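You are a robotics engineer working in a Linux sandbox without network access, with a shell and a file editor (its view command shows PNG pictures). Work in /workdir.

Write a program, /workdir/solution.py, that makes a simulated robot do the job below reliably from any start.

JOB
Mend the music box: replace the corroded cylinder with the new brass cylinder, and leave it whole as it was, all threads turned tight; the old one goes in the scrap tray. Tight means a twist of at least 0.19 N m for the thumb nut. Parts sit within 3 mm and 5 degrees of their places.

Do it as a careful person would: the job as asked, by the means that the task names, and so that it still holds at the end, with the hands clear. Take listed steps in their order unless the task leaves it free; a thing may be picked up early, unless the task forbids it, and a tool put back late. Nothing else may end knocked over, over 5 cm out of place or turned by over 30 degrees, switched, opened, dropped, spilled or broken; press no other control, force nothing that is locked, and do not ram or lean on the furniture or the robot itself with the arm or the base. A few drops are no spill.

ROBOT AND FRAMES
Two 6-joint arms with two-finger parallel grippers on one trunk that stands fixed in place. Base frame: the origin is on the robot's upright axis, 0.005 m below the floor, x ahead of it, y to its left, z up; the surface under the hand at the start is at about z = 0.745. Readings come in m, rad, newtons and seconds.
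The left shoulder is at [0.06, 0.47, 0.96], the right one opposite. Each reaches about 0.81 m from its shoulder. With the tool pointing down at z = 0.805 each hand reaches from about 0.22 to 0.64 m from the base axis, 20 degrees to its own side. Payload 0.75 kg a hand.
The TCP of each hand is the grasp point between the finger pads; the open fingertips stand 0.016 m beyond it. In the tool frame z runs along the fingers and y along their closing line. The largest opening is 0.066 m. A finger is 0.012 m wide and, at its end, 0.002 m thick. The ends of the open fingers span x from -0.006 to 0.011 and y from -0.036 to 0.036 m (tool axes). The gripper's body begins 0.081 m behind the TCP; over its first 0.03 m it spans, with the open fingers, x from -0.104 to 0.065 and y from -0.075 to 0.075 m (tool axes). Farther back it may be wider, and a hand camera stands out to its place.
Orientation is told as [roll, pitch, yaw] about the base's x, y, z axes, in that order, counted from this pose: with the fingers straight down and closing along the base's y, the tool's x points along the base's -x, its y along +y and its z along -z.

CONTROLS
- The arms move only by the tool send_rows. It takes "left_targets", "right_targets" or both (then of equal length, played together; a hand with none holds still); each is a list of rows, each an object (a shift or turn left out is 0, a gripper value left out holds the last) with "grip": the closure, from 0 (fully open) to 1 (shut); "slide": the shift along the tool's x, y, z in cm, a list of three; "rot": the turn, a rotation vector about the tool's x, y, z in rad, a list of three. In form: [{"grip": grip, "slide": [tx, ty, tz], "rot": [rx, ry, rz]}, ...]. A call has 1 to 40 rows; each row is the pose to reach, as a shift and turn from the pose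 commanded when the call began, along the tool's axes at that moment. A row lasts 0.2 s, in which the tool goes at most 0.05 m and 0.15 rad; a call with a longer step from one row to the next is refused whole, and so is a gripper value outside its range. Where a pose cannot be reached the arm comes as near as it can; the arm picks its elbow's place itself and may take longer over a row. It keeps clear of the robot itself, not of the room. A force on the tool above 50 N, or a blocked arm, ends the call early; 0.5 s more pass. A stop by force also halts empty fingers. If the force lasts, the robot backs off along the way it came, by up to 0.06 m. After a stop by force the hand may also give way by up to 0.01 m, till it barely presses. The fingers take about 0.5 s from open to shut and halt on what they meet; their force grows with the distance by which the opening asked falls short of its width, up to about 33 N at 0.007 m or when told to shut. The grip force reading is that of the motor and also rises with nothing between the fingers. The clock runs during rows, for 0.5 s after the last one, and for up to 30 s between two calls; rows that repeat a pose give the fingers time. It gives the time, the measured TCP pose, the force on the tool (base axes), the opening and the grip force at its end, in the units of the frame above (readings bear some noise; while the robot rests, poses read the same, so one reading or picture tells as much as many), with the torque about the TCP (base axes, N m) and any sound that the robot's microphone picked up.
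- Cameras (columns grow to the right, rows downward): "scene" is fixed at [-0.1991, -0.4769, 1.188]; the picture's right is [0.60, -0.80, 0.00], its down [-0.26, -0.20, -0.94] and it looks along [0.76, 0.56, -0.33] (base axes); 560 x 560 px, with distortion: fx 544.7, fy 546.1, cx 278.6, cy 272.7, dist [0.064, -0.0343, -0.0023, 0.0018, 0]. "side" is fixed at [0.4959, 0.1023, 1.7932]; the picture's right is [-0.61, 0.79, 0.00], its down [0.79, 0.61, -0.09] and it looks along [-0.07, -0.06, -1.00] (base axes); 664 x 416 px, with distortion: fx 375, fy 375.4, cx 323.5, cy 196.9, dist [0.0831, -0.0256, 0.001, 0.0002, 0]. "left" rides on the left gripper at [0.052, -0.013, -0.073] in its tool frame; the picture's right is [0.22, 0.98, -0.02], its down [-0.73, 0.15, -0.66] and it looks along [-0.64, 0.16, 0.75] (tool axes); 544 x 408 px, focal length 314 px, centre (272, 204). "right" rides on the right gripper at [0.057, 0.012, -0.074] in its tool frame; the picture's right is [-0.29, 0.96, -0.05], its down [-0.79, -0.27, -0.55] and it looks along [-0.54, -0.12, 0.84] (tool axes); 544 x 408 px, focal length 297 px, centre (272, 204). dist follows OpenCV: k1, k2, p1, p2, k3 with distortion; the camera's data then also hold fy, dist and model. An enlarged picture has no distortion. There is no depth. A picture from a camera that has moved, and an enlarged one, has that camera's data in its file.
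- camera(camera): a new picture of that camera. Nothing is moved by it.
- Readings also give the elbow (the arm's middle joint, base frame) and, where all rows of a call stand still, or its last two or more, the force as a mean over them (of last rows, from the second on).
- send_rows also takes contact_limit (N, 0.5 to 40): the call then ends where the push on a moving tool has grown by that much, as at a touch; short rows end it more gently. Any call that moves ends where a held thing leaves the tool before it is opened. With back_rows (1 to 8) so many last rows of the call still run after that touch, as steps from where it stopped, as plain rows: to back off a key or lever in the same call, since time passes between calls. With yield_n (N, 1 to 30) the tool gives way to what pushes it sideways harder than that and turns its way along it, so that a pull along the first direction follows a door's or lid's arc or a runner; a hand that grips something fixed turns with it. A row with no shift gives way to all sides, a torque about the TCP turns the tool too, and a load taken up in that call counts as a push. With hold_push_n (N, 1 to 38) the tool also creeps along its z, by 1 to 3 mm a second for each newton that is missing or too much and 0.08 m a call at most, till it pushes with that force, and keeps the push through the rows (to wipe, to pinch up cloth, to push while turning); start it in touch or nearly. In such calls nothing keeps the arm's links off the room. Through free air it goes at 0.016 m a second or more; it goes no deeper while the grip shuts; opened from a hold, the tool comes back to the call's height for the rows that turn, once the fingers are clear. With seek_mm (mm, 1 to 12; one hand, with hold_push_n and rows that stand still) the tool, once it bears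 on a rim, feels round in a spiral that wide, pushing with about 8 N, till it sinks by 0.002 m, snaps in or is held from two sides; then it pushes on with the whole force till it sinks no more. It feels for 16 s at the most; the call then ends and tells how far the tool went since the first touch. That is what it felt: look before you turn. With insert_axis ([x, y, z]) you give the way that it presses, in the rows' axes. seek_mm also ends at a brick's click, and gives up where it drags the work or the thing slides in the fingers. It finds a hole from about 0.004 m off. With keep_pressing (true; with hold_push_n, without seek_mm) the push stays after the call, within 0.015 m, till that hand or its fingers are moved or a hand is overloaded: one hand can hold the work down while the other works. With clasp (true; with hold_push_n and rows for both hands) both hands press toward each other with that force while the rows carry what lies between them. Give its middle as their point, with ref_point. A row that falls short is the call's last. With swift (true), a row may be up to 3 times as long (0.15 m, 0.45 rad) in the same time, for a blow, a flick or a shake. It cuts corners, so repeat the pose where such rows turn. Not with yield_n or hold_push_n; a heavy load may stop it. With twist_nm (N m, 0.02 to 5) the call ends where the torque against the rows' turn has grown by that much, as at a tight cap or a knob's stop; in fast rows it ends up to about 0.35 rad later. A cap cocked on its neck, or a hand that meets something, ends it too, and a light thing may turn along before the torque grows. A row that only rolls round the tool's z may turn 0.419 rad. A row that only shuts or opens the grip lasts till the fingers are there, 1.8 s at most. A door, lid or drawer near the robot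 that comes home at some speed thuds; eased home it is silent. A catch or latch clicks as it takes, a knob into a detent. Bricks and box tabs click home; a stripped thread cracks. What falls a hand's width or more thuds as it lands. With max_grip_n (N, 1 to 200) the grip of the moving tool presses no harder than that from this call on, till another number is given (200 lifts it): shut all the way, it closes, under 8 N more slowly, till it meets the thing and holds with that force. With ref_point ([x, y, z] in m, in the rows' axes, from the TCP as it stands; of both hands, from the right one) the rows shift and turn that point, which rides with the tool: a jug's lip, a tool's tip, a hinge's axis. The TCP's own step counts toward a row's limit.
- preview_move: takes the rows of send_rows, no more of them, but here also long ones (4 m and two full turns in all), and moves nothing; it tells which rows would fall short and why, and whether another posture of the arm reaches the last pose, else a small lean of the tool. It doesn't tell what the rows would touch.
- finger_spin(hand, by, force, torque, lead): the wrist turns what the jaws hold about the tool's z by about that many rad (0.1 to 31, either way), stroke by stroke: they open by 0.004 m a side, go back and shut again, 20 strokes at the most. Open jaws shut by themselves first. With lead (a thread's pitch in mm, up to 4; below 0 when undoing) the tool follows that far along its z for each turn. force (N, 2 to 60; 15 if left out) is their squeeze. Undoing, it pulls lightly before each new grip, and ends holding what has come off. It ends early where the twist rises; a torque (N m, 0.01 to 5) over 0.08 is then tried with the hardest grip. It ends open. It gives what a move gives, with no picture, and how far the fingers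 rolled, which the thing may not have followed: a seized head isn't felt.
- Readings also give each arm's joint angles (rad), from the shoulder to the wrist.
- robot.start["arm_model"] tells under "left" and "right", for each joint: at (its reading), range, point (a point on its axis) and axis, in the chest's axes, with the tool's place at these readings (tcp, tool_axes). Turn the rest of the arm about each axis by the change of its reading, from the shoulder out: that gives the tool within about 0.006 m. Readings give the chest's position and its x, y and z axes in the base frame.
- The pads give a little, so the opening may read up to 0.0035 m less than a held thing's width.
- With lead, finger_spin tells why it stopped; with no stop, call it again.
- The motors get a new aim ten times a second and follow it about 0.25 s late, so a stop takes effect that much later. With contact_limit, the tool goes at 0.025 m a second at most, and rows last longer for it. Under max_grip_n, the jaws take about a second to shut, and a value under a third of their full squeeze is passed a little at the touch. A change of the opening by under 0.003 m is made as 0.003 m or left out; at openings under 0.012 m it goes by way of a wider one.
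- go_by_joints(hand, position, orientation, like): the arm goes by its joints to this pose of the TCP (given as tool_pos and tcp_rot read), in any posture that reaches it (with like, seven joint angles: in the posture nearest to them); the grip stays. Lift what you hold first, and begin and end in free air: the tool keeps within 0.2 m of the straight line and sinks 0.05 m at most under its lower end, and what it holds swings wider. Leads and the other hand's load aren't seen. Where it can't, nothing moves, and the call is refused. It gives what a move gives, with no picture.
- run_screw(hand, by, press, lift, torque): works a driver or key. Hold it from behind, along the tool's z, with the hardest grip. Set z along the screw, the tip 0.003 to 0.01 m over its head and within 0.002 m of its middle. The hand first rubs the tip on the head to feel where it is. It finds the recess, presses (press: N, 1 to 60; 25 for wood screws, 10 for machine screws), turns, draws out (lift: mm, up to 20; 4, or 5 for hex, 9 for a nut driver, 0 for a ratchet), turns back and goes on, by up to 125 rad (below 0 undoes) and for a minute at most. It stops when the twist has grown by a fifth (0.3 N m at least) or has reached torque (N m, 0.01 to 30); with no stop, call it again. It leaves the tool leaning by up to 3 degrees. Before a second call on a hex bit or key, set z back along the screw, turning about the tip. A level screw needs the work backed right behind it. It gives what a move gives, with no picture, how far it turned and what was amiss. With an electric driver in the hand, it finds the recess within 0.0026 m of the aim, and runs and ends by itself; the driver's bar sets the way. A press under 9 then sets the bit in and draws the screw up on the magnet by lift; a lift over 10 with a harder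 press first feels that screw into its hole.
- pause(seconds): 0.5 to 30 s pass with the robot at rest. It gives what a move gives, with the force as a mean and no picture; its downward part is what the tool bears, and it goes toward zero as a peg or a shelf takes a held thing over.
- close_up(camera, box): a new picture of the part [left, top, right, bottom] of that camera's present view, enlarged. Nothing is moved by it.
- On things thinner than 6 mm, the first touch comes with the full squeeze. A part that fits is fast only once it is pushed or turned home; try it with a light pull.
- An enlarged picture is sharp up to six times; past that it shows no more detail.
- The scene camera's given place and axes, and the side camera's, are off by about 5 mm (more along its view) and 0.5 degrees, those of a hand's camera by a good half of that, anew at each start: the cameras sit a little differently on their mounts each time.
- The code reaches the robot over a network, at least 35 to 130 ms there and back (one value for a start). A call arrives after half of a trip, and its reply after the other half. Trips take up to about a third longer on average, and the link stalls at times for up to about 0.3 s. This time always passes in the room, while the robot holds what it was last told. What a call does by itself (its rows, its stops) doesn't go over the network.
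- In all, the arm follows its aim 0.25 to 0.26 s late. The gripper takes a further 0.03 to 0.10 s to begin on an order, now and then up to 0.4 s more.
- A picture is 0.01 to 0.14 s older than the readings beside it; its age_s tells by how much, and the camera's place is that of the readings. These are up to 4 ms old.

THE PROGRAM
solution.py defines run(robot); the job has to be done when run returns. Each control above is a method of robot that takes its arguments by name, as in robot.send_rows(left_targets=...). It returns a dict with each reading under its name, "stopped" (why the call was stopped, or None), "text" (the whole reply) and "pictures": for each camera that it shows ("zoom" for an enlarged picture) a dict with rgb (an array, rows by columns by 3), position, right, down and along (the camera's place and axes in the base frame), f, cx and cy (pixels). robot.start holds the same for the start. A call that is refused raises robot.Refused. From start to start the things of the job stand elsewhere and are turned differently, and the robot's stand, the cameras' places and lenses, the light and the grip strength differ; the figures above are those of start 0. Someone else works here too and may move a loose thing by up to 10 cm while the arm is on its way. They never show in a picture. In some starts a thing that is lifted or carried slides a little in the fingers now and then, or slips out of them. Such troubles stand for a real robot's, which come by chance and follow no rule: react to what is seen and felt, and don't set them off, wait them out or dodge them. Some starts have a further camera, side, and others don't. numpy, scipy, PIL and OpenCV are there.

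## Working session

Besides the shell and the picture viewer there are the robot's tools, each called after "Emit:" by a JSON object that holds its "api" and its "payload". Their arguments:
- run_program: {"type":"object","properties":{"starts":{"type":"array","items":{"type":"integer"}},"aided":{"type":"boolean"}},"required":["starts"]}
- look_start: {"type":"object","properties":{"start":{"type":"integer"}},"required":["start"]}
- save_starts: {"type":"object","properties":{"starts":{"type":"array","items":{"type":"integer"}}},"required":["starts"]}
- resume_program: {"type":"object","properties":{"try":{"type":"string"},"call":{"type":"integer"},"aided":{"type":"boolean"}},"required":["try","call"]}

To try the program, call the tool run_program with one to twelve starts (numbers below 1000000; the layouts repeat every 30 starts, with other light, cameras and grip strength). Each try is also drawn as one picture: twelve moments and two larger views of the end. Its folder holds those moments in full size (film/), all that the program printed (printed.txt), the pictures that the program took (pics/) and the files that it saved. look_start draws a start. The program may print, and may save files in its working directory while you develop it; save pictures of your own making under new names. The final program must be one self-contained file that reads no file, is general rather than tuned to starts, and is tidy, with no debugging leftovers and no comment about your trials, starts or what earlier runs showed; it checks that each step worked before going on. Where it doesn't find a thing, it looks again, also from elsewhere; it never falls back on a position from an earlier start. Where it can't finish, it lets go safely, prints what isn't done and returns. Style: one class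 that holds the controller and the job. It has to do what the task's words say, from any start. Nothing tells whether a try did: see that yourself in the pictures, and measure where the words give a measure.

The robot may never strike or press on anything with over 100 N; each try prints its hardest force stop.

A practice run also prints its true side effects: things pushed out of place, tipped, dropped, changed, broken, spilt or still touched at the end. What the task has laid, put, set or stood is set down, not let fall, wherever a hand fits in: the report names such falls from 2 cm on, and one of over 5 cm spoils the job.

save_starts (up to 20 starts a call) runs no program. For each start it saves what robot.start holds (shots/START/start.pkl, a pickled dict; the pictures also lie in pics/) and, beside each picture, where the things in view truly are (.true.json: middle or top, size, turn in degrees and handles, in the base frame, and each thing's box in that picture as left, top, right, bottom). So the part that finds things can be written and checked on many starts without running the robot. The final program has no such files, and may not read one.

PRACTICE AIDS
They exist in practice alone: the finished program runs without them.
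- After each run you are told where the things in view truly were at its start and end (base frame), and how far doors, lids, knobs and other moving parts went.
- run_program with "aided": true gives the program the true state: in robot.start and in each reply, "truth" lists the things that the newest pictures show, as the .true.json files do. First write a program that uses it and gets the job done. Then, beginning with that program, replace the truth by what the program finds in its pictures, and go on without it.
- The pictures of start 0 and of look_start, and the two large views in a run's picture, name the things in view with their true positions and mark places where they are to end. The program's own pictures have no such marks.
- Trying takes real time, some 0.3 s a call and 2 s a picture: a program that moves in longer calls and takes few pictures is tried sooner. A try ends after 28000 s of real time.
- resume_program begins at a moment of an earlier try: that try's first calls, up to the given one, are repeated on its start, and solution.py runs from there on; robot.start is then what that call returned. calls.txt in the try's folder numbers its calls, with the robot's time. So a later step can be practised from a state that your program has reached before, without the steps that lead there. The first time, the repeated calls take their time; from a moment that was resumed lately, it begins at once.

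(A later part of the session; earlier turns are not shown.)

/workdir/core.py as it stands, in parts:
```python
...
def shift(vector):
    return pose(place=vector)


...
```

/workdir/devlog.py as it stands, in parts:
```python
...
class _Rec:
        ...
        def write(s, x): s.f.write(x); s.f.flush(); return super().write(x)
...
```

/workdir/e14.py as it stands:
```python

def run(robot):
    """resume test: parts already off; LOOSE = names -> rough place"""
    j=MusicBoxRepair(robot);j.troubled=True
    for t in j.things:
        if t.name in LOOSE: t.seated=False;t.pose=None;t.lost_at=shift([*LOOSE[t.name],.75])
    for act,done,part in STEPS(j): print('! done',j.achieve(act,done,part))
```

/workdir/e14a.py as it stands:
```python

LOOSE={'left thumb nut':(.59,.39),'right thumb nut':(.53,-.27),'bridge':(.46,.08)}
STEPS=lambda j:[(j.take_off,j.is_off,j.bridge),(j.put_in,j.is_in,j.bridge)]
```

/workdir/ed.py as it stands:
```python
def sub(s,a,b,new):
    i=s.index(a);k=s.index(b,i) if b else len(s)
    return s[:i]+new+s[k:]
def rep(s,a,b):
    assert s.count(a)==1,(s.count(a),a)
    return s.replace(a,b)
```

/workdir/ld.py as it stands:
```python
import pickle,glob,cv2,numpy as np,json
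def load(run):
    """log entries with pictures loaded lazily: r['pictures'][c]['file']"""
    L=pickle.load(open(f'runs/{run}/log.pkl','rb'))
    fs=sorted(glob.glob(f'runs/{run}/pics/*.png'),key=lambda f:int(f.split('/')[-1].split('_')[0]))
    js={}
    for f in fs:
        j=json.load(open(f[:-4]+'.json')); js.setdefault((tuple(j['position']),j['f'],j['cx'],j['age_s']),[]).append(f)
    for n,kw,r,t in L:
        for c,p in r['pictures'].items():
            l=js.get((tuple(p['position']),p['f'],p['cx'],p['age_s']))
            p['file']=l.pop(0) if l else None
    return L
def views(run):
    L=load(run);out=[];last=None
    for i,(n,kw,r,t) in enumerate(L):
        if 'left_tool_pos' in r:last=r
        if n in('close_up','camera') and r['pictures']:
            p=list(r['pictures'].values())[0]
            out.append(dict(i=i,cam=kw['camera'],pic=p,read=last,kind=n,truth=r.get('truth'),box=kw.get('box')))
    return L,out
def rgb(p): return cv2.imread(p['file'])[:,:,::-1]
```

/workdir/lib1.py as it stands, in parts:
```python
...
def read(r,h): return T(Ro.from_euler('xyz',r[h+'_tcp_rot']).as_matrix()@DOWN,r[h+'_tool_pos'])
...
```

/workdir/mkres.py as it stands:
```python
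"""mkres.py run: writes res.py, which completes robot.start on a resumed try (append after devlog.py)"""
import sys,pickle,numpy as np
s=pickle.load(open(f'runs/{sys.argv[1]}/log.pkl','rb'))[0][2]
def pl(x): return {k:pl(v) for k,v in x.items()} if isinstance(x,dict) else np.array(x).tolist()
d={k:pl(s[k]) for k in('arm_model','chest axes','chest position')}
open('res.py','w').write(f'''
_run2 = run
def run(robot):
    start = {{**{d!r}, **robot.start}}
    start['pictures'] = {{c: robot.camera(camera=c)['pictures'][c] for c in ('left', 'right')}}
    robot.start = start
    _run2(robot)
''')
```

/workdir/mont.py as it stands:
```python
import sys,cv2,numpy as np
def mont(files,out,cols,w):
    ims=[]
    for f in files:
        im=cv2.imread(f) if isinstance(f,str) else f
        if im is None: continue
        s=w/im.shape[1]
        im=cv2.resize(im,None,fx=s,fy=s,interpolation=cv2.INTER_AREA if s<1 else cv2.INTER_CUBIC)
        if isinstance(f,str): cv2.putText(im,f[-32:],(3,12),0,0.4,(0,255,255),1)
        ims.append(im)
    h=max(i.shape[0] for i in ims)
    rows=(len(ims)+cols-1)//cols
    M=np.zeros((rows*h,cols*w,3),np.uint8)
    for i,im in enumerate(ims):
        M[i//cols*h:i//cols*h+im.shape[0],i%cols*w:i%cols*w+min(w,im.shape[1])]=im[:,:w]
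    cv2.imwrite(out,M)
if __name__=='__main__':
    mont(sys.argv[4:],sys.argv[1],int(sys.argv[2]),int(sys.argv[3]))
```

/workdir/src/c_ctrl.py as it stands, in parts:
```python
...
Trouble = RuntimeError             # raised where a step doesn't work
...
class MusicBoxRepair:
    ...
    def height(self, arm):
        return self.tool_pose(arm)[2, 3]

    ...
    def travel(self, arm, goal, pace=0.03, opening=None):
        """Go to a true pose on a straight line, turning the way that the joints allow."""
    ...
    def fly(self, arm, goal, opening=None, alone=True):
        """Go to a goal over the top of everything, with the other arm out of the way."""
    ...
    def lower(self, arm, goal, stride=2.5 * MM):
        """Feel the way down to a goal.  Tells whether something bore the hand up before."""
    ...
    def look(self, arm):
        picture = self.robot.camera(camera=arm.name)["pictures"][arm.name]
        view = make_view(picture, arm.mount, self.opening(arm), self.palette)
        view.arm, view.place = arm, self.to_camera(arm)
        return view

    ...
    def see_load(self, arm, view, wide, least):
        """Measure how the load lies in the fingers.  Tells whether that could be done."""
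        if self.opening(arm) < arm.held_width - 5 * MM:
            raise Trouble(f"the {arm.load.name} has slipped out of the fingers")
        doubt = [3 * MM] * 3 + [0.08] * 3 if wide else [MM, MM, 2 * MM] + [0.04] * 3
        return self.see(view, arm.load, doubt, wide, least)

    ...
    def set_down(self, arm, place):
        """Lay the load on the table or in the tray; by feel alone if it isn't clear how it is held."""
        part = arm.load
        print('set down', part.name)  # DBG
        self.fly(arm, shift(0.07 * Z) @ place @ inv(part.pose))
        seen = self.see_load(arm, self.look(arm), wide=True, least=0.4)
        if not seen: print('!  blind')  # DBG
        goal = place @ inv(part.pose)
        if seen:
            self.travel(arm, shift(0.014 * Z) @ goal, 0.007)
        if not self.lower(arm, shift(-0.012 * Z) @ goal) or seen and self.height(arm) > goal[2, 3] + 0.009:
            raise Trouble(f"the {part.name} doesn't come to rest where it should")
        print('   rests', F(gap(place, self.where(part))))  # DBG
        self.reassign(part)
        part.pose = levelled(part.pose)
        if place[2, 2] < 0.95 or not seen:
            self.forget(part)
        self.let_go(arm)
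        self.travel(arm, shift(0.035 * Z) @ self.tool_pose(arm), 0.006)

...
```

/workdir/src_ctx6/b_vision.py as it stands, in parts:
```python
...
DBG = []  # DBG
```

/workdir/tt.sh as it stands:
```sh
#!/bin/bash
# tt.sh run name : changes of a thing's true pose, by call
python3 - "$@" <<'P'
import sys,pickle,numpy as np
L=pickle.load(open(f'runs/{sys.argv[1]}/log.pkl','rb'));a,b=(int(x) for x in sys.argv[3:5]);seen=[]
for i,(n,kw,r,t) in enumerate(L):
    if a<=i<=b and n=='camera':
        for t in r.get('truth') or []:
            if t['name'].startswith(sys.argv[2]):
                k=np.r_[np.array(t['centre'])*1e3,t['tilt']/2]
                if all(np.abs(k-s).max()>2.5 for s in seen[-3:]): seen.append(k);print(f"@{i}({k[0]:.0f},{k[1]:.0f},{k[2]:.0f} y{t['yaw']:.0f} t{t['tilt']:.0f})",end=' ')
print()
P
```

```bash
cd /workdir; f=runs/021_start126/out.txt; n=$(grep -n "STEP take_off bridge" $f | head -1 | cut -d: -f1); sed -n "$n,\$p" $f | grep "^righting\|^rest\|rests\|Trouble:\|see bridge\|settle\|grip \|^STEP\|blind" | grep -v raise | cut -c1-120 | head -52; sed -n "$n,\$p" $f | grep -B3 "^Trouble: the bridge doesn" | grep lower | cut -c1-100; ./tt.sh 021_start126 bear 150 480;  ./tt.sh 021_start126 "music box" 10 560
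```

```text
STEP take_off bridge @ 181
righting bridge 161.9 left a73 w15 spin -90 lean 2.8
   see bridge q 0.75 n 97 [0.0 0.7 0.3|0.0 0.0 0.2]
   see bridge q 0.57 n 65 [-0.5 0.6 0.3|-0.0 -0.1 -0.3]
   settle 16 [0.7 -0.0 -11.4|-0.2 0.1 1.0] -> [-0.4 -1.4 -1.3|-1.3 -0.4 -0.3]
   grip 0.0 of 15.5
Trouble: the fingers missed the bridge
   see bridge q 0.68 n 139 [0.3 -0.1 0.4|0.2 0.2 -0.2]
   see bridge q 0.68 n 140 [-0.1 -0.1 -0.4|0.0 0.2 -0.1]
STEP take_off bridge @ 256
righting bridge 154.0 left a73 w15 spin -90 lean 3.0
   see bridge q 0.55 n 89 [-0.8 0.2 1.5|0.2 0.0 0.3]
   see bridge q 0.63 n 68 [0.4 -0.2 0.2|0.1 -0.2 0.2]
   settle 1 [0.3 -0.5 -3.8|-0.3 0.2 -0.0] -> [0.4 -0.2 -0.2|-0.3 0.2 -0.0]
   grip 15.0 of 15.5
   see bridge q 0.71 n 63 [0.3 0.2 -0.4|1.1 -0.2 0.1]
rest bridge [420.0 505.0 749.7|8.3 -163.9 -70.9]
   see bridge q 0.69 n 58 [-0.1 0.1 -0.3|0.8 1.1 -0.3]
Trouble: the bridge doesn't come to rest where it should
STEP take_off bridge @ 310
rest bridge [320.0 225.0 756.4|108.7 -83.5 -28.3]
   see bridge q 0.53 n 32 [-0.0 4.9 -0.4|1.4 -0.9 2.5]
Trouble: the bridge doesn't come to rest where it should
STEP take_off bridge @ 331
rest bridge [520.0 515.0 751.0|135.5 3.8 4.4]
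   see bridge q 0.49 n 29 [0.4 -1.1 0.5|1.5 -0.7 1.0]
Trouble: the bridge doesn't come to rest where it should
STEP take_off bridge @ 352
rest bridge [320.0 465.0 754.7|133.0 33.3 6.3]
   see bridge q 0.40 n 22 [0.4 0.3 0.4|0.7 -1.8 -0.3]
!  blind
   rests [1.3 -0.4 -11.5|0.0 0.0 0.6]
   see bridge q 0.70 n 141 [-0.4 0.3 -0.4|-0.1 -0.1 -0.3]
   see bridge q 0.71 n 142 [0.1 -0.1 0.1|-0.1 -0.1 0.0]
STEP take_off bridge @ 420
righting bridge 95.2 left a73 w15 spin 90 lean 2.8
   see bridge q 0.77 n 192 [-0.1 -0.9 -0.2|-0.1 -0.2 0.2]
   see bridge q 0.77 n 138 [-0.3 0.0 0.6|-0.1 -0.3 -0.1]
   settle 1 [1.6 0.6 -5.3|-0.1 -0.0 0.1] -> [0.1 -0.2 -0.3|-0.2 -0.0 -0.0]
   grip 15.0 of 15.5
   see bridge q 0.78 n 117 [-0.5 0.1 0.3|-0.0 -0.3 -0.1]
rest bridge [320.0 205.0 784.8|-99.3 77.3 -42.8]
   see bridge q 0.68 n 102 [0.1 0.4 0.4|1.3 -0.7 -0.1]
   rests [1.8 -0.7 -2.6|0.3 -0.3 -0.6]
   see bridge q 0.67 n 146 [0.5 0.2 -0.9|-0.1 -0.1 0.1]
   see bridge q 0.68 n 152 [0.1 -0.5 -0.2|-0.1 0.2 -0.2]
   see bridge q 0.66 n 150 [-0.2 -0.1 -0.1|-0.1 0.0 0.1]
STEP put_in bridge @ 499
   see bridge q 0.71 n 186 [0.2 0.2 0.5|-0.2 -0.0 -0.1]
   see bridge q 0.63 n 146 [0.6 -0.3 0.8|-0.2 -0.2 0.0]
   settle 4 [-0.5 -1.5 -3.3|-0.4 0.0 0.0] -> [0.9 0.0 0.4|-0.8 -0.0 0.3]
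   grip 7.5 of 8.2
      lower [0.2 -1.2 -1.6|-0.2 0.0 -0.5] held 0.0 [-3.7  1.   6.6]
      lower [-0.2 -0.6 -1.1|-0.2 0.1 -0.3] held 1.1 [-2.7  1.7  7.3]
      lower [-1.0 -0.4 0.9|-0.2 0.3 0.0] held 0.0 [-3.1  0.6  7.3]
      lower [-0.5 -0.1 -4.7|0.0 -0.0 0.0] held 1.3 [-5.2  4.5  3.9]
      lower [-0.5 -0.2 -2.5|-0.2 -0.1 -0.2] held 0.0 [-5.1  4.1  5. ]
      lower [-0.8 -0.0 -0.7|-0.2 0.0 -0.4] held 0.0 [-3.1  1.5  4.2]
      lower [-1.1 -0.8 -3.1|-0.2 0.6 0.0] held 1.1 [-4.4 -1.1  2.1]
      lower [-0.9 -1.3 -2.3|-0.2 0.3 -0.2] held 2.8 [-7.4 -2.2  3.7]
      lower [-0.2 -0.9 -0.7|-0.2 -0.1 -0.6] held 0.0 [-8.9 -4.   5.8]
@152(482,99,743 y120 t162) @235(488,104,743 y118 t162) @286(486,105,770 y118 t162) @290(419,522,826 y-175 t136) @313(306,221,831 y-73 t160) @334(523,503,824 y5 t166) @354(326,454,827 y29 t167) @397(327,454,743 y30 t162) @450(324,452,773 y30 t161) @455(320,207,835 y-76 t120) @473(268,194,749 y-78 t0) 
@11(424,18,781 y-77 t0) @11(734,129,872 y-94 t0) @235(427,9,781 y-81 t0) 
```

```bash
cd /workdir && export OMP_NUM_THREADS=1 OPENBLAS_NUM_THREADS=1 && python3 - <<'E'
from ed import *
s=open('src/c_ctrl.py').read()
s=sub(s,'''        """Lay the load on the table or in the tray; by feel''',"        print('   rests'",'''        """Lay the load on the table or in the tray; by feel alone if it isn't clear how it is held.

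        A part that is laid down tilted may swivel in the fingers instead of bearing the hand up.
        """
        part, tilted = arm.load, place[2, 2] < 0.95
        print('set down', part.name)  # DBG
        self.fly(arm, shift(0.07 * Z) @ place @ inv(part.pose))
        seen = self.see_load(arm, self.look(arm), wide=True, least=0.4)
        if not seen: print('!  blind')  # DBG
        goal = place @ inv(part.pose)
        if seen:
            self.travel(arm, shift(0.014 * Z) @ goal, 0.007)
        borne = self.lower(arm, shift(-(0.005 if tilted else 0.012) * Z) @ goal)
        if not (borne or tilted) or seen and self.height(arm) > goal[2, 3] + 0.009:
            raise Trouble(f"the {part.name} doesn't come to rest where it should")
''')
s=rep(s,"        if place[2, 2] < 0.95 or not seen:\n","        if tilted or not seen:\n")
open('src/c_ctrl.py','w').write(s)
E
cat > inj.py <<'E'

_INJECT = [0.33, 22, 3]
E
./mk.sh inj.py devlog.py
```

```text
(no output)
```

Emit:
{"api": "run_program", "payload": {"starts": [150,151,154,155,157,163,164,166,167,168,162,156], "aided": true}}

```text
start 150: the program ran to its end; ended at 2711 s after 1626 calls; force stops 0; side effects: none; picture: runs/022_start150/film.png
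truly, at the start (base frame, m): music box middle [0.441, -0.006, 0.789], turned -76.0 degrees; brass cylinder middle [0.449, -0.261, 0.778], turned -99.0 degrees; bearing bridge middle [0.458, -0.002, 0.824], turned -76.0 degrees; thumb nut middle [0.45, 0.068, 0.828], turned 178.0 degrees; thumb nut middle [0.483, -0.067, 0.828], turned -76.0 degrees; corroded cylinder middle [0.441, -0.006, 0.81], turned -76.0 degrees; scrap top [0.529, 0.292, 0.749], turned -132.0 degrees; cylinder holder middle [0.449, -0.261, 0.764], turned -99.0 degrees; scrap tray middle [0.529, 0.292, 0.759], turned -132.0 degrees
truly, at the end (base frame, m): music box middle [0.433, -0.004, 0.789], turned -73.0 degrees; brass cylinder middle [0.433, -0.004, 0.81], turned -73.0 degrees; bearing bridge middle [0.451, 0.001, 0.824], turned -73.0 degrees; thumb nut middle [0.438, 0.07, 0.828], turned 21.0 degrees; thumb nut middle [0.478, -0.063, 0.828], turned 46.0 degrees; corroded cylinder middle [0.528, 0.289, 0.764], turned 48.0 degrees; scrap top [0.529, 0.292, 0.749], turned -132.0 degrees; cylinder holder middle [0.449, -0.261, 0.764], turned -99.0 degrees; scrap tray middle [0.529, 0.292, 0.759], turned -132.0 degrees; lantern crank middle [0.614, -0.679, 0.77], turned to -0.0 degrees (shut 0.0, open 360.0)
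truly, parts that move: lantern crank turns from 0 (shut) to 360 (open) degrees: -0 at the start, -0 to -0 on the way, -0 at the end; lantern switch turns from 0 (shut) to 24 (open) degrees: -0 at the start, -0 to -0 on the way, -0 at the end
Trouble: INJECTED slip
!  @ 730 put_in bridge
!  search bridge @ 735
!  make out bridg 5.24 [414.8 324.7 747.8|0.5 -2.2 -124.5]
Trouble: INJECTED slip
!  @ 831 fasten left thumb nut
!  search left thumb nut @ 837
!  make out left  2.61 [407.9 171.9 746.1|-1.0 -1.5 0.0]
!  tight 0.34
!  peck right thumb nut 3 [0.2 0.8 4.2|0.7 0.2 -0.1]
!  tight 0.43
real 3759 s, cpu 338 s, rss 389 MB

start 151: the program ran to its end; ended at 5584 s after 1704 calls; force stops 0; side effects: none; picture: runs/022_start151/film.png
truly, at the start (base frame, m): music box middle [0.39, -0.132, 0.777], turned -105.0 degrees; brass cylinder middle [0.33, -0.38, 0.766], turned -94.0 degrees; bearing bridge middle [0.408, -0.137, 0.815], turned -105.0 degrees; thumb nut middle [0.436, -0.068, 0.819], turned 46.0 degrees; thumb nut middle [0.397, -0.211, 0.819], turned -23.0 degrees; corroded cylinder middle [0.39, -0.132, 0.8], turned -105.0 degrees; scrap top [0.402, 0.121, 0.734], turned -107.0 degrees; scrap tray middle [0.402, 0.121, 0.744], turned -107.0 degrees; cylinder holder middle [0.33, -0.38, 0.751], turned -94.0 degrees; music box leaflet middle [0.674, -0.068, 0.863], turned -87.0 degrees
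truly, at the end (base frame, m): music box middle [0.366, -0.107, 0.777], turned -92.0 degrees; brass cylinder middle [0.33, -0.38, 0.766], turned -94.0 degrees; bearing bridge middle [0.385, -0.107, 0.815], turned -92.0 degrees; thumb nut middle [0.393, -0.071, 0.809], turned 31.0 degrees; thumb nut middle [0.392, -0.182, 0.819], turned -10.0 degrees; corroded cylinder middle [0.366, -0.106, 0.8], turned -92.0 degrees; scrap top [0.401, 0.128, 0.734], turned -106.0 degrees; cylinder holder middle [0.33, -0.38, 0.751], turned -94.0 degrees
truly, parts that move: lantern crank turns from 0 (shut) to 360 (open) degrees: -0 at the start, -0 to -0 on the way, -0 at the end; lantern switch turns from 0 (shut) to 24 (open) degrees: -0 at the start, -0 to -0 on the way, -0 at the end
ut @ 1564
!  make out left  0.20 [298.4 -102.9 734.4|1.9 56.6 -1.1]
!  make out left  0.38 [307.8 -149.2 785.5|5.2 83.2 -5.5]
!  make out left  0.24 [428.1 14.1 770.4|79.0 74.6 -67.0]
!  make out left  0.29 [616.1 -154.7 742.5|-2.1 59.7 1.3]
!  make out left  0.65 [629.0 -229.7 781.8|163.4 0.5 -74.4]
!  make out left  0.11 [193.8 -589.6 749.5|0.2 84.0 -0.4]
!  make out left  0.29 [351.2 -152.0 806.1|129.7 0.6 -124.2]
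!  make out left  0.19 [352.0 -7.1 739.1|-143.0 -23.3 95.3]
!  make out left  0.25 [303.4 -150.3 782.7|2.6 86.5 -2.5]
Trouble: the left thumb nut isn't to be found
!  @ 1690 take_off left thumb nut
Not done: take off the left thumb nut
Not done: take off the right thumb nut
Not done: take off the bridge
Not done: scrap the corroded cylinder
Not done: put in the brass cylinder
Not done: put in the bridge
Not done: fasten the left thumb nut
Not done: fasten the right thumb nut
real 7310 s, cpu 2876 s, rss 228 MB

start 154: the program ran to its end; ended at 2236 s after 1215 calls; force stops 0; side effects: mb worn was dropped, not set down; picture: runs/022_start154/film.png
truly, at the start (base frame, m): music box middle [0.575, -0.173, 0.784], turned -113.0 degrees; brass cylinder middle [0.478, -0.388, 0.774], turned -76.0 degrees; bearing bridge middle [0.591, -0.18, 0.819], turned -113.0 degrees; thumb nut middle [0.626, -0.119, 0.823], turned -113.0 degrees; thumb nut middle [0.572, -0.247, 0.824], turned -120.0 degrees; corroded cylinder middle [0.575, -0.173, 0.806], turned -113.0 degrees; scrap top [0.514, 0.174, 0.744], turned -126.0 degrees; cylinder holder middle [0.478, -0.388, 0.759], turned -76.0 degrees; scrap tray middle [0.514, 0.174, 0.754], turned -126.0 degrees
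truly, at the end (base frame, m): music box middle [0.564, -0.169, 0.784], turned -109.0 degrees; brass cylinder middle [0.563, -0.17, 0.806], turned -110.0 degrees; bearing bridge middle [0.661, -0.208, 0.75], turned -104.0 degrees; thumb nut middle [0.432, -0.153, 0.75], turned 165.0 degrees; thumb nut middle [0.451, -0.097, 0.75], turned 118.0 degrees; corroded cylinder middle [0.517, 0.177, 0.759], turned -126.0 degrees; scrap top [0.514, 0.173, 0.744], turned -126.0 degrees; cylinder holder middle [0.476, -0.388, 0.759], turned -76.0 degrees; lantern crank middle [0.516, -0.788, 0.758], turned to -0.0 degrees (shut 0.0, open 360.0)
truly, parts that move: lantern crank turns from 0 (shut) to 360 (open) degrees: -0 at the start, -0 to -0 on the way, -0 at the end; lantern switch turns from 0 (shut) to 24 (open) degrees: -0 at the start, -0 to -0 on the way, -0 at the end
h corroded cylinder @ 781
!  make out corro 4.77 [512.1 184.2 759.4|5.0 -9.3 -124.9]
Trouble: the bridge is out of reach
!  @ 879 put_in bridge
Trouble: the bridge is out of reach
!  @ 908 put_in bridge
Trouble: the bridge is out of reach
!  @ 937 put_in bridge
Trouble: the bridge is out of reach
!  @ 966 put_in bridge
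Trouble: the bridge is out of reach
!  @ 995 put_in bridge
Trouble: the bridge is out of reach
!  @ 1024 put_in bridge
Trouble: the bridge is out of reach
!  @ 1053 put_in bridge
Trouble: the bridge is out of reach
!  @ 1082 put_in bridge
Trouble: the bridge is out of reach
!  @ 1111 put_in bridge
Trouble: the bridge is out of reach
!  @ 1140 put_in bridge
Trouble: the bridge is out of reach
!  @ 1169 put_in bridge
Trouble: the bridge is out of reach
!  @ 1198 put_in bridge
Not done: put in the bridge
Not done: fasten the left thumb nut
Not done: fasten the right thumb nut
real 3070 s, cpu 366 s, rss 468 MB

start 155: the program ran to its end; ended at 2212 s after 1073 calls; force stops 0; side effects: mb nut1 on the floor; mb worn was dropped, not set down; picture: runs/022_start155/film.png
truly, at the start (base frame, m): music box middle [0.408, -0.18, 0.779], turned -150.0 degrees; brass cylinder middle [0.396, -0.471, 0.768], turned -108.0 degrees; bearing bridge middle [0.418, -0.196, 0.815], turned -150.0 degrees; thumb nut middle [0.484, -0.167, 0.821], turned 62.0 degrees; thumb nut middle [0.36, -0.24, 0.821], turned 67.0 degrees; corroded cylinder middle [0.408, -0.18, 0.801], turned -150.0 degrees; scrap top [0.53, 0.084, 0.738], turned -89.0 degrees; cylinder holder middle [0.396, -0.471, 0.754], turned -108.0 degrees; scrap tray middle [0.53, 0.084, 0.748], turned -89.0 degrees
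truly, at the end (base frame, m): music box middle [0.408, -0.181, 0.779], turned -150.0 degrees; brass cylinder middle [0.396, -0.471, 0.768], turned -108.0 degrees; bearing bridge middle [0.545, -0.474, 0.744], turned -119.0 degrees; thumb nut middle [0.454, -0.326, 0.745], turned 57.0 degrees; thumb nut middle [-0.011, 0.461, 0.007], turned -146.0 degrees; corroded cylinder middle [0.391, -0.085, 0.749], turned -151.0 degrees; scrap top [0.53, 0.084, 0.738], turned -89.0 degrees; cylinder holder middle [0.396, -0.471, 0.754], turned -108.0 degrees
truly, parts that move: lantern crank turns from 0 (shut) to 360 (open) degrees: -0 at the start, -0 to -0 on the way, -0 at the end
der
Trouble: the corroded cylinder is out of reach
!  @ 787 scrap corroded cylinder
Trouble: the corroded cylinder is out of reach
!  @ 820 scrap corroded cylinder
Trouble: the corroded cylinder is out of reach
!  @ 854 scrap corroded cylinder
Trouble: the corroded cylinder is out of reach
!  @ 888 scrap corroded cylinder
Trouble: the corroded cylinder is out of reach
!  @ 922 scrap corroded cylinder
Trouble: the corroded cylinder is out of reach
!  @ 956 scrap corroded cylinder
Trouble: the corroded cylinder is out of reach
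!  @ 990 scrap corroded cylinder
Trouble: the corroded cylinder is out of reach
!  @ 1023 scrap corroded cylinder
Trouble: the corroded cylinder is out of reach
!  @ 1056 scrap corroded cylinder
Not done: scrap the corroded cylinder
Not done: put in the brass cylinder
Not done: put in the bridge
Not done: fasten the left thumb nut
Not done: fasten the right thumb nut
real 3156 s, cpu 442 s, rss 458 MB

start 157: the program ran to its end; ended at 3484 s after 1998 calls; force stops 0; side effects: none; picture: runs/022_start157/film.png
truly, at the start (base frame, m): music box middle [0.406, 0.007, 0.784], turned -104.0 degrees; brass cylinder middle [0.478, -0.223, 0.774], turned -74.0 degrees; bearing bridge middle [0.423, 0.003, 0.818], turned -104.0 degrees; thumb nut middle [0.446, 0.066, 0.822], turned -104.0 degrees; thumb nut middle [0.415, -0.064, 0.822], turned 167.0 degrees; corroded cylinder middle [0.406, 0.007, 0.805], turned -104.0 degrees; scrap top [0.462, 0.29, 0.746], turned -67.0 degrees; scrap tray middle [0.462, 0.29, 0.757], turned -67.0 degrees; cylinder holder middle [0.478, -0.223, 0.76], turned -74.0 degrees
truly, at the end (base frame, m): music box middle [0.401, 0.008, 0.784], turned -103.0 degrees; brass cylinder middle [0.401, 0.008, 0.805], turned -103.0 degrees; bearing bridge middle [0.417, 0.004, 0.818], turned -103.0 degrees; thumb nut middle [0.441, 0.068, 0.822], turned -160.0 degrees; thumb nut middle [0.411, -0.063, 0.822], turned -113.0 degrees; corroded cylinder middle [0.458, 0.286, 0.76], turned -68.0 degrees; scrap top [0.463, 0.289, 0.746], turned -67.0 degrees; scrap tray middle [0.463, 0.289, 0.757], turned -67.0 degrees
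truly, parts that move: lantern crank turns from 0 (shut) to 360 (open) degrees: -0 at the start, -0 to -0 on the way, -0 at the end
Trouble: INJECTED slip
!  @ 584 take_off right thumb nut
!  search right thumb nut @ 589
!  make out right 2.30 [409.1 -68.5 820.2|2.6 -1.8 -0.0]
Trouble: INJECTED slip
!  @ 719 take_off right thumb nut
!  search right thumb nut @ 724
!  make out right 2.07 [329.6 -252.3 755.9|49.7 80.7 -48.7]
Trouble: INJECTED slip
!  @ 842 take_off bridge
!  search bridge @ 847
!  make out bridg 6.35 [606.3 -207.7 744.5|0.3 -0.7 104.4]
Trouble: the left thumb nut isn't where it was
!  @ 1034 fasten left thumb nut
!  tight 0.35
Trouble:  12 (right hand): the held thing left the tool; 
!  @ 1555 fasten right thumb nut
!  search right thumb nut @ 1561
!  make out right 2.33 [363.5 -156.8 745.8|1.3 -0.9 -0.0]
!  tight 0.35
real 4507 s, cpu 428 s, rss 328 MB

start 163: the program ran to its end; ended at 3128 s after 1843 calls; force stops 0; side effects: none; picture: runs/022_start163/film.png
truly, at the start (base frame, m): music box middle [0.5, 0.067, 0.778], turned -90.0 degrees; brass cylinder middle [0.346, -0.158, 0.766], turned -94.0 degrees; bearing bridge middle [0.52, 0.067, 0.815], turned -90.0 degrees; thumb nut middle [0.528, 0.141, 0.821], turned 17.0 degrees; thumb nut middle [0.529, -0.007, 0.819], turned 20.0 degrees; corroded cylinder middle [0.5, 0.067, 0.801], turned -90.0 degrees; scrap top [0.347, 0.34, 0.735], turned -106.0 degrees; cylinder holder middle [0.346, -0.158, 0.751], turned -94.0 degrees; scrap tray middle [0.347, 0.34, 0.745], turned -106.0 degrees; music box leaflet middle [0.694, 0.071, 0.863], turned -94.0 degrees
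truly, at the end (base frame, m): music box middle [0.497, 0.067, 0.778], turned -89.0 degrees; brass cylinder middle [0.497, 0.068, 0.801], turned -89.0 degrees; bearing bridge middle [0.515, 0.067, 0.815], turned -89.0 degrees; thumb nut middle [0.524, 0.142, 0.819], turned -154.0 degrees; thumb nut middle [0.526, -0.006, 0.819], turned 85.0 degrees; corroded cylinder middle [0.344, 0.329, 0.75], turned 74.0 degrees; scrap top [0.347, 0.34, 0.735], turned -106.0 degrees; lantern crank middle [0.423, -0.603, 0.753], turned to -0.0 degrees (shut 0.0, open 360.0); scrap tray middle [0.347, 0.34, 0.745], turned -106.0 degrees
truly, parts that move: lantern crank turns from 0 (shut) to 360 (open) degrees: -0 at the start, -0 to -0 on the way, -0 at the end; lantern switch turns from 0 (shut) to 24 (open) degrees: -0 at the start, -0 to -0 on the way, -0 at the end
Trouble: INJECTED slip
!  @ 611 take_off right thumb nut
!  search right thumb nut @ 616
!  make out right 2.17 [484.5 -96.5 744.3|117.2 21.2 -115.2]
Trouble: INJECTED slip
!  @ 677 take_off right thumb nut
!  search right thumb nut @ 683
!  make out right 3.42 [455.9 -209.9 744.0|86.2 57.6 -85.2]
Trouble: INJECTED slip
!  @ 890 put_in brass cylinder
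!  search brass cylinder @ 895
!  make out brass 4.94 [344.9 5.9 742.9|-3.3 -10.4 159.3]
!  tight 0.36
!  search right thumb nut @ 1376
!  make out right 2.68 [354.0 62.5 730.7|-0.5 -0.4 -0.0]
!  tight 0.35
real 4018 s, cpu 401 s, rss 417 MB

start 164: the program ran to its end; ended at 4111 s after 2500 calls; force stops 0; side effects: none; picture: runs/022_start164/film.png
truly, at the start (base frame, m): music box middle [0.48, -0.104, 0.778], turned -84.0 degrees; brass cylinder middle [0.418, -0.345, 0.766], turned -89.0 degrees; bearing bridge middle [0.499, -0.102, 0.814], turned -84.0 degrees; thumb nut middle [0.5, -0.029, 0.819], turned -113.0 degrees; thumb nut middle [0.515, -0.173, 0.818], turned -84.0 degrees; corroded cylinder middle [0.48, -0.104, 0.8], turned -84.0 degrees; scrap top [0.578, 0.181, 0.736], turned -99.0 degrees; cylinder holder middle [0.418, -0.345, 0.752], turned -89.0 degrees; scrap tray middle [0.578, 0.181, 0.746], turned -99.0 degrees
truly, at the end (base frame, m): music box middle [0.449, -0.068, 0.778], turned -78.0 degrees; brass cylinder middle [0.449, -0.067, 0.8], turned -78.0 degrees; bearing bridge middle [0.468, -0.063, 0.814], turned -78.0 degrees; thumb nut middle [0.46, 0.009, 0.818], turned 152.0 degrees; thumb nut middle [0.492, -0.132, 0.818], turned -167.0 degrees; corroded cylinder middle [0.578, 0.178, 0.751], turned -99.0 degrees; scrap top [0.579, 0.181, 0.736], turned -99.0 degrees; cylinder holder middle [0.415, -0.346, 0.752], turned -89.0 degrees
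truly, parts that move: lantern crank turns from 0 (shut) to 360 (open) degrees: -0 at the start, -0 to -0 on the way, -0 at the end; lantern switch turns from 0 (shut) to 24 (open) degrees: -0 at the start, -0 to -0 on the way, -0 at the end
thumb nut 13 [0.8 0.3 17.0|0.5 0.2 0.5]
Trouble: the left thumb nut doesn't go into its seat
!  @ 1266 fasten left thumb nut
!  peck left thumb nut 3 [-0.2 2.1 17.7|0.1 -0.2 -0.2]
!  peck left thumb nut 4 [-4.3 0.8 9.4|0.3 -0.0 1.2]
!  peck left thumb nut 5 [0.6 0.8 18.1|0.2 0.0 -0.6]
!  peck left thumb nut 6 [-3.2 1.0 9.7|0.2 0.0 1.1]
!  peck left thumb nut 7 [-1.2 0.2 18.2|0.1 0.4 -0.6]
!  peck left thumb nut 8 [-0.5 0.9 18.6|-0.0 0.1 0.2]
!  peck left thumb nut 9 [-3.6 2.4 10.0|0.7 0.5 1.0]
!  peck left thumb nut 10 [0.5 -0.3 18.2|0.3 0.3 -0.2]
!  peck left thumb nut 11 [0.2 4.5 10.0|0.6 0.1 0.1]
!  peck left thumb nut 12 [-4.0 1.4 9.9|0.5 0.6 0.9]
!  peck left thumb nut 13 [0.5 0.6 18.9|0.8 0.9 -0.4]
Trouble: the left thumb nut doesn't go into its seat
!  @ 1506 fasten left thumb nut
Trouble: the music box isn't where it was
!  @ 1536 fasten left thumb nut
!  tight 0.43
!  tight 0.35
real 5078 s, cpu 488 s, rss 469 MB

start 166: the program ran to its end; ended at 2796 s after 1554 calls; force stops 0; side effects: none; picture: runs/022_start166/film.png
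truly, at the start (base frame, m): music box middle [0.435, -0.007, 0.779], turned -79.0 degrees; brass cylinder middle [0.461, -0.266, 0.768], turned -76.0 degrees; bearing bridge middle [0.454, -0.003, 0.817], turned -79.0 degrees; thumb nut middle [0.449, 0.072, 0.821], turned -79.0 degrees; thumb nut middle [0.476, -0.074, 0.821], turned -79.0 degrees; corroded cylinder middle [0.435, -0.007, 0.802], turned -79.0 degrees; scrap top [0.453, 0.266, 0.736], turned -87.0 degrees; scrap tray middle [0.453, 0.266, 0.745], turned -87.0 degrees; cylinder holder middle [0.462, -0.266, 0.752], turned -76.0 degrees
truly, at the end (base frame, m): music box middle [0.429, -0.007, 0.779], turned -78.0 degrees; brass cylinder middle [0.429, -0.008, 0.802], turned -78.0 degrees; bearing bridge middle [0.449, -0.003, 0.817], turned -77.0 degrees; thumb nut middle [0.441, 0.072, 0.821], turned -176.0 degrees; thumb nut middle [0.473, -0.073, 0.821], turned 61.0 degrees; corroded cylinder middle [0.457, 0.257, 0.751], turned -87.0 degrees; scrap top [0.453, 0.266, 0.736], turned -87.0 degrees; scrap tray middle [0.453, 0.266, 0.745], turned -87.0 degrees; cylinder holder middle [0.462, -0.267, 0.753], turned -76.0 degrees; lantern crank middle [0.637, -0.633, 0.75], turned to -0.0 degrees (shut 0.0, open 360.0)
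truly, parts that move: lantern crank turns from 0 (shut) to 360 (open) degrees: -0 at the start, -0 to -0 on the way, -0 at the end; lantern switch turns from 0 (shut) to 24 (open) degrees: -0 at the start, -0 to -0 on the way, -0 at the end
Trouble: INJECTED slip
!  @ 677 put_in brass cylinder
!  search brass cylinder @ 682
!  make out brass 2.33 [480.4 -260.5 761.1|-3.8 1.0 -85.7]
Trouble: INJECTED slip
!  @ 718 put_in brass cylinder
!  search brass cylinder @ 723
!  make out brass 2.42 [484.8 -258.2 762.0|-16.1 12.9 -88.7]
!  tight 0.34
Trouble: INJECTED slip
!  @ 1183 fasten right thumb nut
!  search right thumb nut @ 1189
!  make out right 2.58 [570.1 -174.5 733.5|1.1 -0.4 0.1]
!  tight 0.37
real 3638 s, cpu 342 s, rss 408 MB

start 167: the program ran to its end; ended at 3625 s after 1987 calls; force stops 0; side effects: none; picture: runs/022_start167/film.png
truly, at the start (base frame, m): music box middle [0.465, -0.079, 0.789], turned -78.0 degrees; brass cylinder middle [0.458, -0.349, 0.778], turned -77.0 degrees; bearing bridge middle [0.484, -0.075, 0.828], turned -78.0 degrees; thumb nut middle [0.477, 0.001, 0.832], turned -78.0 degrees; thumb nut middle [0.508, -0.148, 0.832], turned 0.0 degrees; corroded cylinder middle [0.465, -0.079, 0.813], turned -78.0 degrees; scrap top [0.462, 0.218, 0.745], turned -109.0 degrees; scrap tray middle [0.462, 0.218, 0.755], turned -109.0 degrees; cylinder holder middle [0.458, -0.349, 0.762], turned -77.0 degrees
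truly, at the end (base frame, m): music box middle [0.456, -0.086, 0.789], turned -78.0 degrees; brass cylinder middle [0.456, -0.085, 0.813], turned -78.0 degrees; bearing bridge middle [0.475, -0.081, 0.828], turned -78.0 degrees; thumb nut middle [0.468, -0.006, 0.832], turned 157.0 degrees; thumb nut middle [0.499, -0.154, 0.832], turned 9.0 degrees; corroded cylinder middle [0.457, 0.219, 0.761], turned -110.0 degrees; scrap top [0.459, 0.219, 0.745], turned -110.0 degrees; cylinder holder middle [0.456, -0.349, 0.762], turned -77.0 degrees; lantern crank middle [0.597, -0.675, 0.765], turned to -0.0 degrees (shut 0.0, open 360.0); scrap tray middle [0.459, 0.219, 0.755], turned -110.0 degrees
truly, parts that move: lantern crank turns from 0 (shut) to 360 (open) degrees: -0 at the start, -0 to -0 on the way, -0 at the end; lantern switch turns from 0 (shut) to 24 (open) degrees: -0 at the start, -0 to -0 on the way, -0 at the end
r
!  search corroded cylinder @ 713
!  make out corro 5.94 [446.2 140.0 783.4|-11.5 -7.2 143.9]
Trouble: INJECTED slip
!  @ 798 put_in brass cylinder
!  search brass cylinder @ 803
!  make out brass 3.07 [457.2 -352.7 778.1|8.5 -4.9 -76.7]
Trouble:  5 (right hand): the held thing left the tool; 
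!  @ 932 fasten left thumb nut
!  search left thumb nut @ 938
!  make out left  2.84 [599.4 -284.0 763.4|-0.0 -179.5 -1.1]
!  search left thumb nut @ 1016
!  make out left  1.93 [594.1 -427.5 756.3|-71.3 65.7 73.7]
Trouble:  4 (right hand): the held thing left the tool; 
!  @ 1077 fasten left thumb nut
!  search left thumb nut @ 1083
!  make out left  2.82 [597.3 -371.0 763.3|1.1 179.8 0.8]
!  search left thumb nut @ 1159
!  make out left  2.01 [581.3 -456.7 755.7|-69.8 66.4 72.4]
!  search left thumb nut @ 1243
!  make out left  3.29 [651.0 -227.5 741.9|0.0 -0.6 -3.1]
!  tight 0.38
!  tight 0.37
real 4724 s, cpu 586 s, rss 786 MB

start 168: the program ran to its end; ended at 2891 s after 1639 calls; force stops 0; side effects: none; picture: runs/022_start168/film.png
truly, at the start (base frame, m): music box middle [0.419, 0.152, 0.793], turned -75.0 degrees; brass cylinder middle [0.4, -0.132, 0.782], turned -86.0 degrees; bearing bridge middle [0.436, 0.157, 0.828], turned -75.0 degrees; thumb nut middle [0.426, 0.227, 0.832], turned -75.0 degrees; thumb nut middle [0.463, 0.091, 0.832], turned -75.0 degrees; corroded cylinder middle [0.419, 0.152, 0.815], turned -75.0 degrees; scrap top [0.333, 0.406, 0.752], turned -100.0 degrees; cylinder holder middle [0.4, -0.132, 0.768], turned -86.0 degrees; scrap tray middle [0.333, 0.406, 0.762], turned -100.0 degrees; music box leaflet middle [0.699, 0.255, 0.881], turned -86.0 degrees
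truly, at the end (base frame, m): music box middle [0.406, 0.154, 0.793], turned -77.0 degrees; brass cylinder middle [0.406, 0.153, 0.815], turned -77.0 degrees; bearing bridge middle [0.424, 0.158, 0.828], turned -77.0 degrees; thumb nut middle [0.416, 0.228, 0.832], turned -71.0 degrees; thumb nut middle [0.448, 0.092, 0.832], turned -59.0 degrees; corroded cylinder middle [0.329, 0.401, 0.767], turned -101.0 degrees; scrap top [0.333, 0.406, 0.752], turned -100.0 degrees; scrap tray middle [0.333, 0.406, 0.762], turned -100.0 degrees; lantern crank middle [0.61, -0.538, 0.766], turned to -0.0 degrees (shut 0.0, open 360.0)
truly, parts that move: lantern crank turns from 0 (shut) to 360 (open) degrees: -0 at the start, -0 to -0 on the way, -0 at the end; lantern switch turns from 0 (shut) to 24 (open) degrees: -0 at the start, -0 to -0 on the way, -0 at the end
!  search left thumb nut @ 312
!  make out left  2.45 [539.9 350.3 747.2|-0.6 -1.7 0.0]
Trouble: INJECTED slip
!  @ 685 put_in brass cylinder
!  search brass cylinder @ 690
!  make out brass 1.63 [407.6 -142.6 781.1|-5.9 5.2 -97.1]
Trouble: INJECTED slip
!  @ 792 put_in bridge
!  search bridge @ 797
!  make out bridg 6.23 [497.2 391.2 755.9|-0.1 0.4 19.2]
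!  tight 0.36
Trouble: INJECTED slip
!  @ 1237 fasten right thumb nut
!  search right thumb nut @ 1243
!  make out right 2.31 [445.5 346.0 750.9|-0.7 -2.6 0.1]
!  tight 0.33
real 4074 s, cpu 430 s, rss 355 MB

start 162: the program ran to its end; ended at 3394 s after 1679 calls; force stops 0; side effects: none; picture: runs/022_start162/film.png
truly, at the start (base frame, m): music box middle [0.506, 0.147, 0.773], turned -14.0 degrees; brass cylinder middle [0.547, -0.14, 0.763], turned -81.0 degrees; bearing bridge middle [0.51, 0.163, 0.807], turned -14.0 degrees; thumb nut middle [0.448, 0.187, 0.811], turned -177.0 degrees; thumb nut middle [0.577, 0.155, 0.811], turned -14.0 degrees; corroded cylinder middle [0.506, 0.147, 0.794], turned -14.0 degrees; scrap top [0.473, 0.388, 0.736], turned -97.0 degrees; cylinder holder middle [0.547, -0.14, 0.75], turned -81.0 degrees; scrap tray middle [0.473, 0.388, 0.746], turned -97.0 degrees; music box leaflet middle [0.762, 0.367, 0.864], turned -76.0 degrees
truly, at the end (base frame, m): music box middle [0.502, 0.155, 0.773], turned -10.0 degrees; brass cylinder middle [0.502, 0.155, 0.794], turned -10.0 degrees; bearing bridge middle [0.505, 0.171, 0.807], turned -10.0 degrees; thumb nut middle [0.441, 0.191, 0.811], turned 19.0 degrees; thumb nut middle [0.579, 0.306, 0.741], turned -135.0 degrees; corroded cylinder middle [0.473, 0.386, 0.75], turned -97.0 degrees; scrap top [0.473, 0.388, 0.736], turned -97.0 degrees; scrap tray middle [0.473, 0.388, 0.746], turned -97.0 degrees
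truly, parts that move: lantern crank turns from 0 (shut) to 360 (open) degrees: -0 at the start, -0 to -0 on the way, -0 at the end; lantern switch turns from 0 (shut) to 24 (open) degrees: -0 at the start, -0 to -0 on the way, -0 at the end
.3 731.6|-0.9 -1.2 -0.0]
!  tight 0.35
Trouble: the music box isn't where it was
!  @ 1224 fasten right thumb nut
Trouble: the music box isn't where it was
!  @ 1266 fasten right thumb nut
Trouble: the music box isn't where it was
!  @ 1307 fasten right thumb nut
Trouble: the music box isn't where it was
!  @ 1348 fasten right thumb nut
Trouble: the music box isn't where it was
!  @ 1389 fasten right thumb nut
Trouble: the music box isn't where it was
!  @ 1430 fasten right thumb nut
Trouble: the music box isn't where it was
!  @ 1471 fasten right thumb nut
Trouble: the music box isn't where it was
!  @ 1512 fasten right thumb nut
Trouble: the music box isn't where it was
!  @ 1583 fasten right thumb nut
Trouble: the music box isn't where it was
!  @ 1622 fasten right thumb nut
Trouble: the music box isn't where it was
!  @ 1661 fasten right thumb nut
Not done: fasten the right thumb nut
real 4582 s, cpu 807 s, rss 346 MB

start 156: the program ran to its end; ended at 2907 s after 1680 calls; force stops 0; side effects: none; picture: runs/022_start156/film.png
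truly, at the start (base frame, m): music box middle [0.428, 0.026, 0.781], turned -74.0 degrees; brass cylinder middle [0.436, -0.226, 0.771], turned -105.0 degrees; bearing bridge middle [0.445, 0.03, 0.815], turned -74.0 degrees; thumb nut middle [0.434, 0.096, 0.819], turned -1.0 degrees; thumb nut middle [0.471, -0.031, 0.819], turned 41.0 degrees; corroded cylinder middle [0.428, 0.026, 0.802], turned -74.0 degrees; scrap top [0.438, 0.311, 0.743], turned -112.0 degrees; scrap tray middle [0.438, 0.311, 0.753], turned -112.0 degrees; music box leaflet middle [0.734, 0.129, 0.872], turned -94.0 degrees; cylinder holder middle [0.436, -0.226, 0.758], turned -105.0 degrees
truly, at the end (base frame, m): music box middle [0.42, 0.022, 0.781], turned -75.0 degrees; brass cylinder middle [0.42, 0.023, 0.802], turned -75.0 degrees; bearing bridge middle [0.436, 0.027, 0.815], turned -75.0 degrees; thumb nut middle [0.427, 0.093, 0.818], turned 90.0 degrees; thumb nut middle [0.461, -0.035, 0.818], turned 169.0 degrees; corroded cylinder middle [0.432, 0.313, 0.757], turned -112.0 degrees; scrap top [0.442, 0.31, 0.743], turned -112.0 degrees; scrap tray middle [0.442, 0.31, 0.753], turned -112.0 degrees; lantern crank middle [0.61, -0.614, 0.759], turned to -0.0 degrees (shut 0.0, open 360.0); cylinder holder middle [0.436, -0.226, 0.758], turned -104.0 degrees
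truly, parts that move: lantern crank turns from 0 (shut) to 360 (open) degrees: -0 at the start, -0 to -0 on the way, -0 at the end; lantern switch turns from 0 (shut) to 24 (open) degrees: -0 at the start, -0 to -0 on the way, -0 at the end
Trouble: INJECTED slip
!  @ 528 take_off right thumb nut
!  search right thumb nut @ 533
!  make out right 0.53 [439.8 -185.8 791.4|7.0 65.2 -15.5]
!  make out right 0.32 [664.1 -32.8 789.0|169.4 -0.4 -60.1]
!  make out right 0.14 [429.7 12.7 824.7|-6.4 52.1 24.1]
!  make out right 3.82 [341.6 -322.7 754.2|13.0 87.5 -13.7]
Trouble: INJECTED slip
!  @ 638 take_off right thumb nut
!  search right thumb nut @ 643
!  make out right 2.59 [390.3 -342.2 740.5|1.2 -0.9 -5.9]
!  tight 0.33
!  tight 0.30
real 4200 s, cpu 436 s, rss 369 MB
```

```bash
cd /workdir; f=runs/022_start162/out.txt; grep "BOX LOST" $f | tr '\n' ' '; n=$(grep -n "BOX LOST" $f | sed -n 2p | cut -d: -f1); sed -n "$((n-22)),$((n))p" $f | grep -v "^   T\|tone" | cut -c1-150; grep "is_in" $f | cut -c1-90; export OMP_NUM_THREADS=1; python3 ov.py 022_start162 v/a.png 2 600 1223 1265
```

```text
   BOX LOST q 0.48 n 137    BOX LOST q 0.45 n 276    BOX LOST q 0.44 n 271    BOX LOST q 0.45 n 277    BOX LOST q 0.46 n 280    BOX LOST q 0.45 n 276    BOX LOST q 0.45 n 276    BOX LOST q 0.45 n 273    BOX LOST q 0.39 n 325    BOX LOST q 0.42 n 321    BOX LOST q 0.41 n 313 RuntimeError: the music box isn't where it was

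   sightings 5.17[498. 151. 732.] 5.16[498. 151. 732.] 5.15[498. 151. 732.] 5.14[498. 151. 732.]
   learn right q 0.59 n 485 [2.0 2.2 0.4|-0.2 -0.0 0.2] chi 0.7 [ 0.5     0.1531  0.7324 -0.1756  0.9317] 
   learn right q 0.59 n 462 [0.2 0.8 0.3|0.5 0.0 0.1] chi 1.4 [ 0.5002  0.1527  0.7321 -0.175   0.9316] 
   learn right q 0.64 n 513 [-0.7 -0.6 -0.3|-0.4 0.1 0.3] chi 1.3 [ 0.5002  0.1529  0.7321 -0.1723  0.9318] 
   learn left q 0.48 n 272 [-0.9 -0.4 -0.1|0.9 0.0 -0.2] chi 3.0 [ 0.4997  0.1524  0.7324 -0.1715  0.9317] 
   BOX LOST q 0.45 n 276
   is_in brass cylinder False [547.2 -143.4 763.1|0.2 0.2 -81.1]
   is_in brass cylinder False [548.5 -140.7 767.0|-1.5 -1.8 -79.1]
   is_in brass cylinder True [0.6 0.2 0.7|0.0 -0.1 -0.1]
   is_in bridge False [369.7 276.5 732.4|-0.9 -0.0 87.5]
   is_in bridge True [0.4 0.4 0.8|-1.4 0.2 -0.1]
   is_in left thumb nut True [-0.6 0.1 -0.1|-0.2 -0.2 0.0]
```

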